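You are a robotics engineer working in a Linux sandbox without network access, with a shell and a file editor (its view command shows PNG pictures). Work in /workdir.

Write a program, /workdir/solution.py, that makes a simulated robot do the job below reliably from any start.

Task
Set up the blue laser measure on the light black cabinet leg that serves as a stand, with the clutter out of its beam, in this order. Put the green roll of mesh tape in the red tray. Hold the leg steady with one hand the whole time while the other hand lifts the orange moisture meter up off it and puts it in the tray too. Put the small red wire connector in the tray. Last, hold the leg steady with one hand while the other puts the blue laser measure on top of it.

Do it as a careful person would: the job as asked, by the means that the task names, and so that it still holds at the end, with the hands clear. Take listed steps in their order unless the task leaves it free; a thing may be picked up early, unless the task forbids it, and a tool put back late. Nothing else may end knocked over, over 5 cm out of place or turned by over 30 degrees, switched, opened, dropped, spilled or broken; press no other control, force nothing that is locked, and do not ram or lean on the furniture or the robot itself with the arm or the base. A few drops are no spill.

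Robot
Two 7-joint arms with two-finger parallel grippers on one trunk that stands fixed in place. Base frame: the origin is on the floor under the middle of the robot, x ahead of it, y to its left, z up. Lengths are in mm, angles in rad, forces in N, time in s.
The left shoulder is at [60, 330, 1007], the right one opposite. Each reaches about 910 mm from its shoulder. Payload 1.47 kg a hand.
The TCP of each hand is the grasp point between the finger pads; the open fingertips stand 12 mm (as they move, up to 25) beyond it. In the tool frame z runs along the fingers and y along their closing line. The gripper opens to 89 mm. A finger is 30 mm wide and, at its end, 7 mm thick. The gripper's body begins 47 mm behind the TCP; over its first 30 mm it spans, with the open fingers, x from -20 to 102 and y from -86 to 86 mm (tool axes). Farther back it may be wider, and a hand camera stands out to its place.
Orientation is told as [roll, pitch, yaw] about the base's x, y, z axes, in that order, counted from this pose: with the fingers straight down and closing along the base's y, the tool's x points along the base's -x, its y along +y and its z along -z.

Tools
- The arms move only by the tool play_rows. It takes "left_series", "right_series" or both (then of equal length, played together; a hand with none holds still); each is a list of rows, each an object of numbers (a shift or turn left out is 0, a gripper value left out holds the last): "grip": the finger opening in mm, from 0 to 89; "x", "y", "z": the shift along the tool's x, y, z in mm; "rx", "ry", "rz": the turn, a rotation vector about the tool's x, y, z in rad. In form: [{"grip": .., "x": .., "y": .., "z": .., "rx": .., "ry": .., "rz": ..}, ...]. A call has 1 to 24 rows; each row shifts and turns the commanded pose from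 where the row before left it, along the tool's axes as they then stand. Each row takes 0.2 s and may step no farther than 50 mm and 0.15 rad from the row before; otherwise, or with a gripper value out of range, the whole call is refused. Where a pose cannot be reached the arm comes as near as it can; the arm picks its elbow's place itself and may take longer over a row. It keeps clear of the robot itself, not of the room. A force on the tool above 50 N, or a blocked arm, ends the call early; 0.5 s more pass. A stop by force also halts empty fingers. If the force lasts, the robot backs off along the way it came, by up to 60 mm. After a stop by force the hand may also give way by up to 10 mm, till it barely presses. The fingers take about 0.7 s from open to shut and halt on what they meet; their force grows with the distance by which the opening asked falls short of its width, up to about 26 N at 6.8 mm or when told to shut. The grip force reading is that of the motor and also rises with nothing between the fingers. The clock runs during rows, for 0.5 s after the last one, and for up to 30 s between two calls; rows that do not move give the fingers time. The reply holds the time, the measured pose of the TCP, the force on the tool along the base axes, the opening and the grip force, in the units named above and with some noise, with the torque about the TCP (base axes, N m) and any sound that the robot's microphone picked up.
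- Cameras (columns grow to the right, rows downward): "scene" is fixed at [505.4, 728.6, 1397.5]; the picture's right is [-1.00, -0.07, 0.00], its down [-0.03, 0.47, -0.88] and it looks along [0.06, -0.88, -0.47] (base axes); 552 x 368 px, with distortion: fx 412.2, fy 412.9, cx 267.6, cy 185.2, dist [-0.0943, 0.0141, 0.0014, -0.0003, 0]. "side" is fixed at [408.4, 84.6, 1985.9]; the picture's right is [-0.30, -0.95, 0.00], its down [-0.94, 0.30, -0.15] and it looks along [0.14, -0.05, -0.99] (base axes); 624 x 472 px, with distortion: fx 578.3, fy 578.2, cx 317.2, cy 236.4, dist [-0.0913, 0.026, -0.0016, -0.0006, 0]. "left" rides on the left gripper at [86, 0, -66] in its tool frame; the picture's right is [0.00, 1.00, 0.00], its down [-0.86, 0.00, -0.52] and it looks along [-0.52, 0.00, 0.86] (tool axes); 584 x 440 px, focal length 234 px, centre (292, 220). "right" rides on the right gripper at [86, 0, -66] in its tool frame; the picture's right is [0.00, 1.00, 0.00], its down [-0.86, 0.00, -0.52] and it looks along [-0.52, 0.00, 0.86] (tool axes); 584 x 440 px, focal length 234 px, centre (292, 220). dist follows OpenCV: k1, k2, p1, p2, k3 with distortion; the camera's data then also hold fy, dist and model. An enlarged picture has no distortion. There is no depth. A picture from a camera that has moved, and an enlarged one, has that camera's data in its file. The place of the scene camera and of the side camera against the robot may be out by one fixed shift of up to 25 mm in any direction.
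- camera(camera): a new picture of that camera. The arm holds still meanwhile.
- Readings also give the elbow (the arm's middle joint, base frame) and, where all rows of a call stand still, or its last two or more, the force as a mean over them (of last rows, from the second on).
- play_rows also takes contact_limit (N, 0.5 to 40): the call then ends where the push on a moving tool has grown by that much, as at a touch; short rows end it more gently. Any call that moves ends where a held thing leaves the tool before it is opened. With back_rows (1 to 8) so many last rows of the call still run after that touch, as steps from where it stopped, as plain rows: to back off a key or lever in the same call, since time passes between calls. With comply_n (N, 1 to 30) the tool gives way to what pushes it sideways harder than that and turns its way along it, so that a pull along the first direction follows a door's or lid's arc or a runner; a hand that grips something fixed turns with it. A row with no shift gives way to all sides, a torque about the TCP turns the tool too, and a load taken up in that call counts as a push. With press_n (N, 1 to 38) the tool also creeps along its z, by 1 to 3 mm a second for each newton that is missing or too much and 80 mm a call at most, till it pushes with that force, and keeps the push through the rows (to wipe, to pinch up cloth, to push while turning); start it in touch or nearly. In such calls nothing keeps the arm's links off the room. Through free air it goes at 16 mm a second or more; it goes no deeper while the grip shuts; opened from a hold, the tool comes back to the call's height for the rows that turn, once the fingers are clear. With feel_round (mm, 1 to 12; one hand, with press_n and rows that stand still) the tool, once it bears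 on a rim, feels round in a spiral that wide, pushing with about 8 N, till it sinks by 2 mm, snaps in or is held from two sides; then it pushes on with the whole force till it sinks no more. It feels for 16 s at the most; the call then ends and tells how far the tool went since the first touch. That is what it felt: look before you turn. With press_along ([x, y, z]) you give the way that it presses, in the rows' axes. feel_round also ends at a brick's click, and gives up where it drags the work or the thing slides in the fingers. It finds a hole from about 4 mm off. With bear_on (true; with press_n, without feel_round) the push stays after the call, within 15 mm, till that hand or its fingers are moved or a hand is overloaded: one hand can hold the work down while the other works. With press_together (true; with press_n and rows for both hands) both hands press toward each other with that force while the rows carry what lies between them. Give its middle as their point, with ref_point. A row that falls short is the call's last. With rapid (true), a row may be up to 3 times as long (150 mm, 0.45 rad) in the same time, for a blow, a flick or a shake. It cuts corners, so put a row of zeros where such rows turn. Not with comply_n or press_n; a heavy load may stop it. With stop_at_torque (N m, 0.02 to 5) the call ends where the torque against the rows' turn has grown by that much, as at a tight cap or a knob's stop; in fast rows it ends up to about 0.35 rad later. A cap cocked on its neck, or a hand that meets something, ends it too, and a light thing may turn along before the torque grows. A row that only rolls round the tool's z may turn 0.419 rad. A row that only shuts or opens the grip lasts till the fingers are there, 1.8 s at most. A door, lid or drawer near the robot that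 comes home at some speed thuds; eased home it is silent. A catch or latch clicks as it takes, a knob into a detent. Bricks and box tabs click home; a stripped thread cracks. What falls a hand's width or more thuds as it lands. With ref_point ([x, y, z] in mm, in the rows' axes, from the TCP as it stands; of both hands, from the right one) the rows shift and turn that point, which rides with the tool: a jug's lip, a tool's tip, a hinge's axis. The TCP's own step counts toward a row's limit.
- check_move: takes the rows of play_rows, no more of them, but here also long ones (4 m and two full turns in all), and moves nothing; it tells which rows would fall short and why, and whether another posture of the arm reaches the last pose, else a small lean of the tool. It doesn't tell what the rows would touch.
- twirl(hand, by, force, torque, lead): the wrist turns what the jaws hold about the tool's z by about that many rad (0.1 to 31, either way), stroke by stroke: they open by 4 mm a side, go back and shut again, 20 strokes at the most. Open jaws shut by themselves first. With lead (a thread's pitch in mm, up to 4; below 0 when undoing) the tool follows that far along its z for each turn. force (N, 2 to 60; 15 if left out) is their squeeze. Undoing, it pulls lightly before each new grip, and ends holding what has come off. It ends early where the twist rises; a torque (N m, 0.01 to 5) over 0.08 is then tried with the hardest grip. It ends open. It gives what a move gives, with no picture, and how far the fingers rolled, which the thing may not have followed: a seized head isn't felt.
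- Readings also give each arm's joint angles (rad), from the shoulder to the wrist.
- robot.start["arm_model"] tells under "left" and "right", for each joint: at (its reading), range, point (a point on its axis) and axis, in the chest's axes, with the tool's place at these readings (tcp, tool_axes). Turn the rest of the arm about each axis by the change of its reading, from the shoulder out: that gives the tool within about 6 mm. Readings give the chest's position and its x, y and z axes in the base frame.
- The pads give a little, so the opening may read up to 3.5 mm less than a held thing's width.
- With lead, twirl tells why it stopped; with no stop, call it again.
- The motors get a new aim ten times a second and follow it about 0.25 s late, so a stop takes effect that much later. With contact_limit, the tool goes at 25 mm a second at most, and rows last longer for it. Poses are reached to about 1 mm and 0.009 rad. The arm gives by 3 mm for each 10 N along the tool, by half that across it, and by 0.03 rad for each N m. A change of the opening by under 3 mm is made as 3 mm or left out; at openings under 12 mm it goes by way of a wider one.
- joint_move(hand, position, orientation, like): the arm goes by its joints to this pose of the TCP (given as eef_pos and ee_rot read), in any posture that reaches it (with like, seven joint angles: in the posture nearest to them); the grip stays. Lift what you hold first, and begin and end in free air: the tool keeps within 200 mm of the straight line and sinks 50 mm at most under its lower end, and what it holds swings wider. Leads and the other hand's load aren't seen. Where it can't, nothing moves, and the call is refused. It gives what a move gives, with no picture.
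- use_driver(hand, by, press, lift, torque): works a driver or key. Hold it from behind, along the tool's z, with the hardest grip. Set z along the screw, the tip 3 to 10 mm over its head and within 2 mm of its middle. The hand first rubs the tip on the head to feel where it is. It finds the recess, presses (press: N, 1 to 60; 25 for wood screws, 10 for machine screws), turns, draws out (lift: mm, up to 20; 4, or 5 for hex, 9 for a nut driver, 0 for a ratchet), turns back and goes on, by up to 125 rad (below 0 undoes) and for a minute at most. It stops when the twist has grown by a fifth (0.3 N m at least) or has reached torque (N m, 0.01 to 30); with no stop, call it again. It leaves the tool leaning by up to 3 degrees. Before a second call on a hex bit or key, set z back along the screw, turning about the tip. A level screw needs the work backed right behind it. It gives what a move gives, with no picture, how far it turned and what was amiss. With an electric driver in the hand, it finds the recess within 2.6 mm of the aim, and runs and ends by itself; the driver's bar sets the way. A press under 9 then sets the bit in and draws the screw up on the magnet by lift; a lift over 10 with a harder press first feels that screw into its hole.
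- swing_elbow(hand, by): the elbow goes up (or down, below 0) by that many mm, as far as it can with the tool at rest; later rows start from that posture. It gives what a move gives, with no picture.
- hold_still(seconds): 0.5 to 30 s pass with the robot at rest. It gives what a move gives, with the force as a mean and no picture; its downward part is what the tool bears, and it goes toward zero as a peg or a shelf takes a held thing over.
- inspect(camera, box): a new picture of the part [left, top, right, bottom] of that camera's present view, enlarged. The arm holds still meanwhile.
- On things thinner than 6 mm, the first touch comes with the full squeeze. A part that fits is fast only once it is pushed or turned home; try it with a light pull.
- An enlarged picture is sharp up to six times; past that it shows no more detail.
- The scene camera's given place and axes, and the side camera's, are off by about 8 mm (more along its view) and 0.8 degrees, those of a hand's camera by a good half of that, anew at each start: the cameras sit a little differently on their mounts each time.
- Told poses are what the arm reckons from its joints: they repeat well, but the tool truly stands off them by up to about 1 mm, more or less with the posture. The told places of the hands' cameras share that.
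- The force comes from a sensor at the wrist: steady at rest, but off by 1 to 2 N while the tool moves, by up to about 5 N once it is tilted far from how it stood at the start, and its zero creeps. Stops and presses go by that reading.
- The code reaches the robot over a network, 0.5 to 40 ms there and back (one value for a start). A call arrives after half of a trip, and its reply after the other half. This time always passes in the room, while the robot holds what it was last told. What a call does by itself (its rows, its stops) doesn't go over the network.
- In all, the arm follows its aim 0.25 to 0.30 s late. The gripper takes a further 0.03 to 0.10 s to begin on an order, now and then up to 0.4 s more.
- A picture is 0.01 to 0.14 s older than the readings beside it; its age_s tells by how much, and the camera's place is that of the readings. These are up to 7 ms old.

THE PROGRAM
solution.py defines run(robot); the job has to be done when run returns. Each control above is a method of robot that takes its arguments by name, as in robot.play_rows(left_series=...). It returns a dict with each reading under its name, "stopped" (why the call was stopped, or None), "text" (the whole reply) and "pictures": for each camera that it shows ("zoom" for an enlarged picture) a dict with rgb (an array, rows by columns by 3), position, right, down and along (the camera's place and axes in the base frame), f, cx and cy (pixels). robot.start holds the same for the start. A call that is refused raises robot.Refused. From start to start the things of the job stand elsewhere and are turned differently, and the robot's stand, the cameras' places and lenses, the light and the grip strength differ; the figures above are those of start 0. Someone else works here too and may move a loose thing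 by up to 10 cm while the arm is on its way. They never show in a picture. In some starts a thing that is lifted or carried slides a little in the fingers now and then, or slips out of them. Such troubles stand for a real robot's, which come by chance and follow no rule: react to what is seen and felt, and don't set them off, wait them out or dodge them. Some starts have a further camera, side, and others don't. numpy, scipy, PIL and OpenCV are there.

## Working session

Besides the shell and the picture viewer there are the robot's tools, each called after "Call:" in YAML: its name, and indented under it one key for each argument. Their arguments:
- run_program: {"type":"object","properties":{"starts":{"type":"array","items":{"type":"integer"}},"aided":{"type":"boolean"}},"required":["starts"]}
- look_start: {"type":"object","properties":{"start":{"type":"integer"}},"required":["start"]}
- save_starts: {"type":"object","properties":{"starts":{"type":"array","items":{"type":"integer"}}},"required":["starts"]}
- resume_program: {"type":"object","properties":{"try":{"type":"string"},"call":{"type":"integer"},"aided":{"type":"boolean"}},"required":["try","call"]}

Start 0 reads:
clock: 0.0
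left_eef_pos: [370.4, 125.2, 1240.1]
left_ee_rot: [-0.004, 0.0, -0.002]
left_wrist_force: [0.0, 0.0, 0.0]
left_ft_torque: [0.0, 0.0, 0.0]
left_finger_gap: 88.8
left_gripper_force: 0.0
left_joint angles: [0.864, -0.199, -0.227, 1.44, -0.044, 1.894, -2.517]
left_elbow: [63.9, 343.1, 1303.9]
right_eef_pos: [351.7, -604.7, 1204.9]
right_ee_rot: [0.0, 0.0, 0.0]
right_wrist_force: [0.0, 0.0, 0.0]
right_ft_torque: [0.0, 0.0, 0.0]
right_finger_gap: 88.8
right_gripper_force: 0.1
right_joint angles: [-0.806, -0.159, 0.044, 1.52, 0.007, 1.78, 2.381]
right_elbow: [64.9, -332.1, 1305.0]
chest position: [-0.0, -0.1, 1007.2]
chest axes: [[1.0, 0.0002, 0.0], [-0.0002, 1.0, 0.0], [0.0, 0.0, 1.0]]
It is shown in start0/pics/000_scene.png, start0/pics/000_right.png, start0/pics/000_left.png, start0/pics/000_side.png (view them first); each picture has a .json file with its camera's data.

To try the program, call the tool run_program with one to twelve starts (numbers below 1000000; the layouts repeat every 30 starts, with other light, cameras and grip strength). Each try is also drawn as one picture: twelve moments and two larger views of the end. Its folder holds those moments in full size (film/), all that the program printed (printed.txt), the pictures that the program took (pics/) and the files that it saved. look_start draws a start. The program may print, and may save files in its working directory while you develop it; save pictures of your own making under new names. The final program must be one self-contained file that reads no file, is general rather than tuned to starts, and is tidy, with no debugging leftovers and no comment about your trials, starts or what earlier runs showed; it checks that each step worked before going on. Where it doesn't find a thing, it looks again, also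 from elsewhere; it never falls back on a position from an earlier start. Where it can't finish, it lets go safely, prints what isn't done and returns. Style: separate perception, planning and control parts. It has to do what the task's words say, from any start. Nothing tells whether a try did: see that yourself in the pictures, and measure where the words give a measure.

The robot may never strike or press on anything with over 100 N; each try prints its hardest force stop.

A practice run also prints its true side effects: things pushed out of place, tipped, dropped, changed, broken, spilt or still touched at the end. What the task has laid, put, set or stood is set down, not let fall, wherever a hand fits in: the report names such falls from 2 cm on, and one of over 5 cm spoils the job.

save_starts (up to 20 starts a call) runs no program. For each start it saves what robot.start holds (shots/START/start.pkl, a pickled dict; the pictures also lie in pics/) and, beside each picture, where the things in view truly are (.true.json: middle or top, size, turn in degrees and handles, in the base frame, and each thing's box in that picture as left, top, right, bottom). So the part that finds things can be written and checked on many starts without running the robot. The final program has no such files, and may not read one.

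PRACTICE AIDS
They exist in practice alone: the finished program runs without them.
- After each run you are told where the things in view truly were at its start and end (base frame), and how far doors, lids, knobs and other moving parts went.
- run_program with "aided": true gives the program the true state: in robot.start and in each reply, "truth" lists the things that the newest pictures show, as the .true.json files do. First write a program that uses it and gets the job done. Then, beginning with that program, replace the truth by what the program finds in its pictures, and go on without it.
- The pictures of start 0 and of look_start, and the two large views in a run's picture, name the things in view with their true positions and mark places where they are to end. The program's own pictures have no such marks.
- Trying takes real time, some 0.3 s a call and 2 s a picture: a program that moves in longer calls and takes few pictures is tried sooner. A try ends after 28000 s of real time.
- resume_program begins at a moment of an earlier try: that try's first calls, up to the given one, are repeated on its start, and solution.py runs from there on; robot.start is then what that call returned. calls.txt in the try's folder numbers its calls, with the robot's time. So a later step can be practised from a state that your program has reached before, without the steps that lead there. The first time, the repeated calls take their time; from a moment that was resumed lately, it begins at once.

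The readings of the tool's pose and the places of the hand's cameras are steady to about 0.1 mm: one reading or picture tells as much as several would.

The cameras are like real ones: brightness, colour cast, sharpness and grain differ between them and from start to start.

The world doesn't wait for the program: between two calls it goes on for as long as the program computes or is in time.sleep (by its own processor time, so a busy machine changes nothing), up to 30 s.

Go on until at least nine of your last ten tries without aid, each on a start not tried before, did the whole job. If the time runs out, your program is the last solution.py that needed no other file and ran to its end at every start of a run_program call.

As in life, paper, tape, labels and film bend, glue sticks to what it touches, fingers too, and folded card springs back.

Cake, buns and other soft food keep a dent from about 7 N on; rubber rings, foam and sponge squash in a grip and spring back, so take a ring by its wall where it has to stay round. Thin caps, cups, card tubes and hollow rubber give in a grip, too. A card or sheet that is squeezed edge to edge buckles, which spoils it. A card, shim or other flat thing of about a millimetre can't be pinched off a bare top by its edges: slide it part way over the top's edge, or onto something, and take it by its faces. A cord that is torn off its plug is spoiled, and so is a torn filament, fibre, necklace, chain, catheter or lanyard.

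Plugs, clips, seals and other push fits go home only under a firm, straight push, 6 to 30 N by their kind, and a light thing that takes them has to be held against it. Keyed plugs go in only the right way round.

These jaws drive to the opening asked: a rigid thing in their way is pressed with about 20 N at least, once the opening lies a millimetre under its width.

```bash
cd /workdir; ls -laR . | head -50; cat start0/pics/*.json; nproc; free -g; python3 -V; pip list 2>/dev/null
```

```text
.:
total 16
drwxr-xr-x  4 agent agent 4096 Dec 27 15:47 .
drwxr-xr-x 22 root  root  4096 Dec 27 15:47 ..
drwxr-xr-x  2 agent agent 4096 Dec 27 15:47 pics
drwxr-xr-x  3 agent agent 4096 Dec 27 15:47 start0

./pics:
total 8
drwxr-xr-x 2 agent agent 4096 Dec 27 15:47 .
drwxr-xr-x 4 agent agent 4096 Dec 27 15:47 ..

./start0:
total 12
drwxr-xr-x 3 agent agent 4096 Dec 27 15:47 .
drwxr-xr-x 4 agent agent 4096 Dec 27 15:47 ..
drwxr-xr-x 2 agent agent 4096 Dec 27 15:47 pics

./start0/pics:
total 1456
drwxr-xr-x 2 agent agent   4096 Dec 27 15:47 .
drwxr-xr-x 3 agent agent   4096 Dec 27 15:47 ..
-rw-r--r-- 1 agent agent    194 Jan  1  1970 000_left.json
-rw-r--r-- 1 agent agent 405674 Jan  1  1970 000_left.png
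-rw-r--r-- 1 agent agent    196 Jan  1  1970 000_right.json
-rw-r--r-- 1 agent agent 388761 Jan  1  1970 000_right.png
-rw-r--r-- 1 agent agent    276 Jan  1  1970 000_scene.json
-rw-r--r-- 1 agent agent 285130 Jan  1  1970 000_scene.png
-rw-r--r-- 1 agent agent    274 Jan  1  1970 000_side.json
-rw-r--r-- 1 agent agent 376874 Jan  1  1970 000_side.png
{"position": [283.7, 125.6, 1306.4], "right": [0.0015, 1.0, -0.0033], "down": [0.8557, 0.0004, 0.5175], "along": [0.5175, -0.0036, -0.8557], "f": 234.3, "cx": 292.0, "cy": 220.0, "age_s": 0.044}{"position": [265.5, -604.6, 1270.4], "right": [-0.0001, 1.0, -0.0005], "down": [0.8554, 0.0003, 0.5181], "along": [0.5181, -0.0003, -0.8554], "f": 234.3, "cx": 292.0, "cy": 220.0, "age_s": 0.034}{"position": [505.4, 728.6, 1397.5], "right": [-0.9977, -0.0675, 0.0], "down": [-0.0315, 0.4658, -0.8844], "along": [0.0597, -0.8823, -0.4668], "f": 412.2, "cx": 267.6, "cy": 185.2, "fy": 412.9, "dist": [-0.0943, 0.0141, 0.0014, -0.0003, 0], "model": "radial", "age_s": 0.026}{"position": [408.4, 84.6, 1985.9], "right": [-0.2995, -0.9541, 0.0], "down": [-0.9431, 0.296, -0.1513], "along": [0.1444, -0.0453, -0.9885], "f": 578.3, "cx": 317.2, "cy": 236.4, "fy": 578.2, "dist": [-0.0913, 0.026, -0.0016, -0.0006, 0], "model": "radial", "age_s": 0.021}2
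               total        used        free      shared  buff/cache   available
Mem:               3           0           3           0           0           3
Swap:              0           0           0
Python 3.13.15
```

View /workdir/start0/pics/000_scene.png

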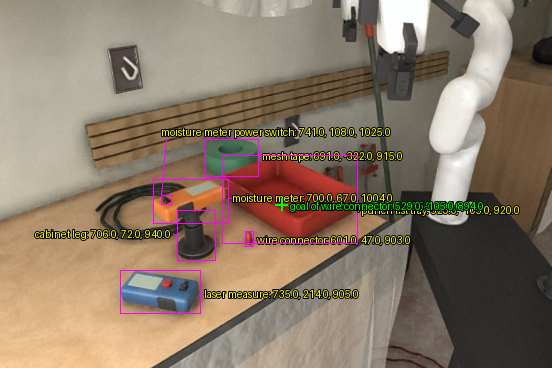

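View /workdir/start0/pics/000_side.png

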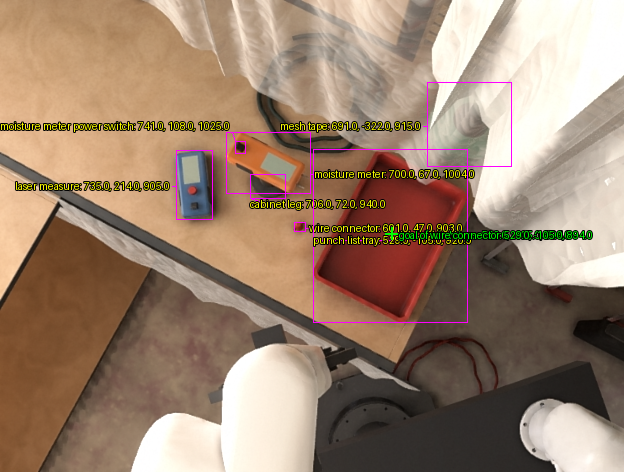

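View /workdir/start0/pics/000_left.png

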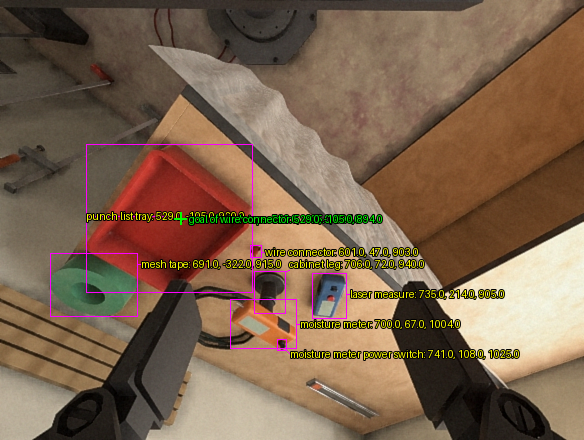

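View /workdir/start0/pics/000_right.png

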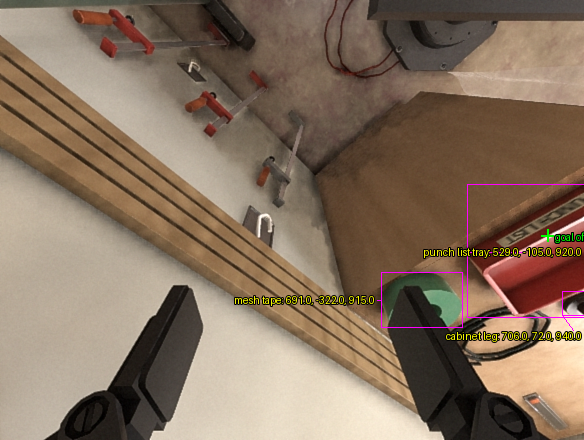

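Call:
save_starts:
  starts: [0,1,2,3,4,5,6,7,8,9,10,11,12,13,14,15,16,17,18,19]

```text
shots/0: start.pkl, pics/000_scene.true.json, pics/000_right.true.json, pics/000_left.true.json, pics/000_side.true.json
shots/1: start.pkl, pics/000_scene.true.json, pics/000_right.true.json, pics/000_left.true.json, pics/000_side.true.json
shots/2: start.pkl, pics/000_scene.true.json, pics/000_right.true.json, pics/000_left.true.json, pics/000_side.true.json
shots/3: start.pkl, pics/000_scene.true.json, pics/000_right.true.json, pics/000_left.true.json, pics/000_side.true.json
shots/4: start.pkl, pics/000_scene.true.json, pics/000_right.true.json, pics/000_left.true.json, pics/000_side.true.json
shots/5: start.pkl, pics/000_scene.true.json, pics/000_right.true.json, pics/000_left.true.json, pics/000_side.true.json
shots/6: start.pkl, pics/000_scene.true.json, pics/000_right.true.json, pics/000_left.true.json, pics/000_side.true.json
shots/7: start.pkl, pics/000_scene.true.json, pics/000_right.true.json, pics/000_left.true.json, pics/000_side.true.json
shots/8: start.pkl, pics/000_scene.true.json, pics/000_right.true.json, pics/000_left.true.json, pics/000_side.true.json
shots/9: start.pkl, pics/000_scene.true.json, pics/000_right.true.json, pics/000_left.true.json, pics/000_side.true.json
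shots/10: start.pkl, pics/000_scene.true.json, pics/000_right.true.json, pics/000_left.true.json, pics/000_side.true.json
shots/11: start.pkl, pics/000_scene.true.json, pics/000_right.true.json, pics/000_left.true.json, pics/000_side.true.json
shots/12: start.pkl, pics/000_scene.true.json, pics/000_right.true.json, pics/000_left.true.json, pics/000_side.true.json
shots/13: start.pkl, pics/000_scene.true.json, pics/000_right.true.json, pics/000_left.true.json, pics/000_side.true.json
shots/14: start.pkl, pics/000_scene.true.json, pics/000_right.true.json, pics/000_left.true.json, pics/000_side.true.json
shots/15: start.pkl, pics/000_scene.true.json, pics/000_right.true.json, pics/000_left.true.json, pics/000_side.true.json
shots/16: start.pkl, pics/000_scene.true.json, pics/000_right.true.json, pics/000_left.true.json, pics/000_side.true.json
shots/17: start.pkl, pics/000_scene.true.json, pics/000_right.true.json, pics/000_left.true.json, pics/000_side.true.json
shots/18: start.pkl, pics/000_scene.true.json, pics/000_right.true.json, pics/000_left.true.json, pics/000_side.true.json
shots/19: start.pkl, pics/000_scene.true.json, pics/000_right.true.json, pics/000_left.true.json, pics/000_side.true.json
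```

```bash
cd /workdir; ls; ls shots shots/0 shots/0/* | head -60; cat shots/0/pics/*scene*.true.json 2>/dev/null; python3 -c "
import numpy, scipy, cv2, PIL; print(numpy.__version__, scipy.__version__, cv2.__version__, PIL.__version__)
try:
    import matplotlib; print('mpl')
except Exception as e: print(e)
"
```

```text
pics
shots
start0
shots/0/start.pkl

shots:
0
1
10
11
12
13
14
15
16
17
18
19
2
3
4
5
6
7
8
9

shots/0:
pics
start.pkl

shots/0/pics:
000_left.json
000_left.png
000_left.true.json
000_right.json
000_right.png
000_right.true.json
000_scene.json
000_scene.png
000_scene.true.json
000_side.json
000_side.png
000_side.true.json
{"time_s": 0.0, "things": [{"name": "mesh tape", "centre": [691.0, -322.0, 915.0], "size": [150.0, 143.0, 50.0], "yaw": -83.0, "tilt": 0, "foot_top_z": [890.0, 940.0], "box": [204, 139, 258, 176]}, {"name": "punch list tray", "top": [529.0, -105.0, 894.0], "size": [236.0, 156.0], "yaw": -45.0}, {"name": "cabinet leg", "centre": [706.0, 72.0, 940.0], "size": [76.0, 76.0, 100.0], "yaw": -135.0, "tilt": 0, "foot_top_z": [890.0, 990.0], "box": [177, 210, 215, 260]}, {"name": "moisture meter", "centre": [700.0, 67.0, 1004.0], "size": [145.0, 55.0, 28.0], "yaw": -135.0, "tilt": 0, "foot_top_z": [990.0, 1018.0], "box": [153, 179, 228, 223]}, {"name": "wire connector", "centre": [601.0, 47.0, 903.0], "size": [20.0, 17.0, 26.0], "yaw": 110.0, "tilt": 0, "foot_top_z": [890.0, 916.0], "box": [245, 231, 253, 246]}, {"name": "laser measure", "centre": [735.0, 214.0, 905.0], "size": [125.0, 55.0, 30.0], "yaw": -9.0, "tilt": 0, "foot_top_z": [890.0, 920.0], "box": [120, 270, 200, 313]}, {"name": "moisture meter power switch", "centre": [741.0, 108.0, 1025.0], "handles": [[742.0, 109.0, 1028.0]], "moves": "turns", "axis": [0.71, -0.71, 0.0], "pivot":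 [739.0, 105.0, 1018.0], "now": -0.0, "shut_open": [0.0, 50.0], "box": [161, 195, 171, 204]}, {"name": "punch list tray", "centre": [529.0, -105.0, 920.0], "size": [260.0, 180.0, 60.0], "yaw": -45.0, "tilt": 0, "foot_top_z": [890.0, 950.0], "box": [222, 155, 357, 243]}]}2.3.5 1.16.1 4.12.0 12.3.0
No module named 'matplotlib'
```

Call:
save_starts:
  starts: [20,21,22,23,24,25,26,27,28,29,30,31,32,33,34,35,36,37,38,39]

```text
shots/20: start.pkl, pics/000_scene.true.json, pics/000_right.true.json, pics/000_left.true.json, pics/000_side.true.json
shots/21: start.pkl, pics/000_scene.true.json, pics/000_right.true.json, pics/000_left.true.json, pics/000_side.true.json
shots/22: start.pkl, pics/000_scene.true.json, pics/000_right.true.json, pics/000_left.true.json, pics/000_side.true.json
shots/23: start.pkl, pics/000_scene.true.json, pics/000_right.true.json, pics/000_left.true.json, pics/000_side.true.json
shots/24: start.pkl, pics/000_scene.true.json, pics/000_right.true.json, pics/000_left.true.json, pics/000_side.true.json
shots/25: start.pkl, pics/000_scene.true.json, pics/000_right.true.json, pics/000_left.true.json, pics/000_side.true.json
shots/26: start.pkl, pics/000_scene.true.json, pics/000_right.true.json, pics/000_left.true.json, pics/000_side.true.json
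shots/27: start.pkl, pics/000_scene.true.json, pics/000_right.true.json, pics/000_left.true.json, pics/000_side.true.json
shots/28: start.pkl, pics/000_scene.true.json, pics/000_right.true.json, pics/000_left.true.json, pics/000_side.true.json
shots/29: start.pkl, pics/000_scene.true.json, pics/000_right.true.json, pics/000_left.true.json, pics/000_side.true.json
shots/30: start.pkl, pics/000_scene.true.json, pics/000_right.true.json, pics/000_left.true.json, pics/000_side.true.json
shots/31: start.pkl, pics/000_scene.true.json, pics/000_right.true.json, pics/000_left.true.json, pics/000_side.true.json
shots/32: start.pkl, pics/000_scene.true.json, pics/000_right.true.json, pics/000_left.true.json, pics/000_side.true.json
shots/33: start.pkl, pics/000_scene.true.json, pics/000_right.true.json, pics/000_left.true.json, pics/000_side.true.json
shots/34: start.pkl, pics/000_scene.true.json, pics/000_right.true.json, pics/000_left.true.json, pics/000_side.true.json
shots/35: start.pkl, pics/000_scene.true.json, pics/000_right.true.json, pics/000_left.true.json, pics/000_side.true.json
shots/36: start.pkl, pics/000_scene.true.json, pics/000_right.true.json, pics/000_left.true.json, pics/000_side.true.json
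shots/37: start.pkl, pics/000_scene.true.json, pics/000_right.true.json, pics/000_left.true.json, pics/000_side.true.json
shots/38: start.pkl, pics/000_scene.true.json, pics/000_right.true.json, pics/000_left.true.json, pics/000_side.true.json
shots/39: start.pkl, pics/000_scene.true.json, pics/000_right.true.json, pics/000_left.true.json, pics/000_side.true.json
```

```bash
cd /workdir; cat > ov.py <<'E'
import pickle, json, glob, numpy as np
s=pickle.load(open('shots/0/start.pkl','rb'))
for k,v in s.items():
    if k=='pictures':
        print({c:{kk:(vv if kk!='rgb' else vv.shape) for kk,vv in p.items()} for c,p in v.items()})
    else: print(k,':',v)
E
python3 ov.py
```

```text
stopped : None
text : clock: 0.0
left_eef_pos: [370.4, 125.2, 1240.1]
left_ee_rot: [-0.004, 0.0, -0.002]
left_wrist_force: [0.0, 0.0, 0.0]
left_ft_torque: [0.0, 0.0, 0.0]
left_finger_gap: 88.8
left_gripper_force: 0.0
left_joint angles: [0.864, -0.199, -0.227, 1.44, -0.044, 1.894, -2.517]
left_elbow: [63.9, 343.1, 1303.9]
right_eef_pos: [351.7, -604.7, 1204.9]
right_ee_rot: [0.0, 0.0, 0.0]
right_wrist_force: [0.0, 0.0, 0.0]
right_ft_torque: [0.0, 0.0, 0.0]
right_finger_gap: 88.8
right_gripper_force: 0.1
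right_joint angles: [-0.806, -0.159, 0.044, 1.52, 0.007, 1.78, 2.381]
right_elbow: [64.9, -332.1, 1305.0]
chest position: [-0.0, -0.1, 1007.2]
chest axes: [[1.0, 0.0002, 0.0], [-0.0002, 1.0, 0.0], [0.0, 0.0, 1.0]]
clock : 0.0
left_eef_pos : [370.4, 125.2, 1240.1]
left_ee_rot : [-0.004, 0.0, -0.002]
left_wrist_force : [0.0, 0.0, 0.0]
left_ft_torque : [0.0, 0.0, 0.0]
left_finger_gap : 88.8
left_gripper_force : 0.0
left_joint angles : [0.864, -0.199, -0.227, 1.44, -0.044, 1.894, -2.517]
left_elbow : [63.9, 343.1, 1303.9]
right_eef_pos : [351.7, -604.7, 1204.9]
right_ee_rot : [0.0, 0.0, 0.0]
right_wrist_force : [0.0, 0.0, 0.0]
right_ft_torque : [0.0, 0.0, 0.0]
right_finger_gap : 88.8
right_gripper_force : 0.1
right_joint angles : [-0.806, -0.159, 0.044, 1.52, 0.007, 1.78, 2.381]
right_elbow : [64.9, -332.1, 1305.0]
chest position : [-0.0, -0.1, 1007.2]
chest axes : [[1.0, 0.0002, 0.0], [-0.0002, 1.0, 0.0], [0.0, 0.0, 1.0]]
{'scene': {'position': array([ 505.4,  728.6, 1397.5]), 'right': array([-0.9977, -0.0675,  0.    ]), 'down': array([-0.0315,  0.4658, -0.8844]), 'along': array([ 0.0597, -0.8823, -0.4668]), 'f': 412.2, 'cx': 267.6, 'cy': 185.2, 'fy': 412.9, 'dist': array([-0.0943,  0.0141,  0.0014, -0.0003,  0.    ]), 'model': 'radial', 'age_s': 0.026, 'rgb': (368, 552, 3)}, 'right': {'position': array([ 265.5, -604.6, 1270.4]), 'right': array([-1.e-04,  1.e+00, -5.e-04]), 'down': array([8.554e-01, 3.000e-04, 5.181e-01]), 'along': array([ 5.181e-01, -3.000e-04, -8.554e-01]), 'f': 234.3, 'cx': 292.0, 'cy': 220.0, 'age_s': 0.034, 'rgb': (440, 584, 3)}, 'left': {'position': array([ 283.7,  125.6, 1306.4]), 'right': array([ 0.0015,  1.    , -0.0033]), 'down': array([8.557e-01, 4.000e-04, 5.175e-01]), 'along': array([ 0.5175, -0.0036, -0.8557]), 'f': 234.3, 'cx': 292.0, 'cy': 220.0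, 'age_s': 0.044, 'rgb': (440, 584, 3)}, 'side': {'position': array([ 408.4,   84.6, 1985.9]), 'right': array([-0.2995, -0.9541,  0.    ]), 'down': array([-0.9431,  0.296 , -0.1513]), 'along': array([ 0.1444, -0.0453, -0.9885]), 'f': 578.3, 'cx': 317.2, 'cy': 236.4, 'fy': 578.2, 'dist': array([-0.0913,  0.026 , -0.0016, -0.0006,  0.    ]), 'model': 'radial', 'age_s': 0.021, 'rgb': (472, 624, 3)}}
arm_model : {'left': {'at': [0.86394, -0.19862, -0.22689, 1.43955, -0.04346, 1.89368, -2.51607], 'range': [[-3.05433, 3.05433], [-2.02458, 2.05949], [-3.05433, 3.05433], [-0.05236, 3.15905], [-3.05433, 3.05433], [-1.65806, 3.10669], [-3.05433, 3.05433]], 'point': [[60.0, 330.0, 0.0], [60.0, 330.0, 0.0], [22.5, 373.9, 287.2], [64.0, 343.5, 297.3], [309.1, 170.6, 479.9], [309.1, 170.6, 479.9], [370.6, 125.6, 383.0]], 'axis': [[0.0, 0.0, -1.0], [0.7604, 0.6495, 0.0], [0.1281, -0.15, -0.9804], [0.5977, 0.8005, -0.0444], [-0.7679, 0.5557, -0.3188], [0.5871, 0.8095, -0.0033], [0.0006, 0.0036, 1.0]], 'slides': [False, False, False, False, False, False, False], 'tcp': [370.5, 125.1, 233.2], 'tool_axes': [[-1.0, 0.0019, 0.0006], [0.0019, 1.0, -0.0036], [-0.0006, -0.0036, -1.0]]}, 'right': {'at': [-0.80564, -0.15935, 0.04294, 1.52053, 0.00663, 1.77989, 2.38011], 'range': [[-3.05433, 3.05433], [-2.02458, 2.05949], [-3.05433, 3.05433], [-0.05236, 3.15905], [-3.05433, 3.05433], [-1.65806, 3.10669], [-3.05433, 3.05433]], 'point': [[60.0, -330.0, 0.0], [60.0, -330.0, 0.0], [27.8, -296.5, 289.3], [65.3, -332.3, 297.6], [296.4, -552.0, 444.6], [296.4, -552.0, 444.6], [351.4, -604.5, 347.6]], 'axis': [[0.0, 0.0, 1.0], [0.7213, 0.6926, 0.0], [-0.1099, 0.1144, 0.9873], [0.6913, 0.7225, -0.0068], [0.7078, -0.6752, 0.2079], [0.6903, 0.7235, -0.0003], [0.0001, -0.0005, -1.0]], 'slides': [False, False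, False, False, False, False, False], 'tcp': [351.4, -604.6, 197.8], 'tool_axes': [[-1.0, 0.0004, -0.0001], [0.0004, 1.0, -0.0005], [0.0001, -0.0005, -1.0]]}}
```

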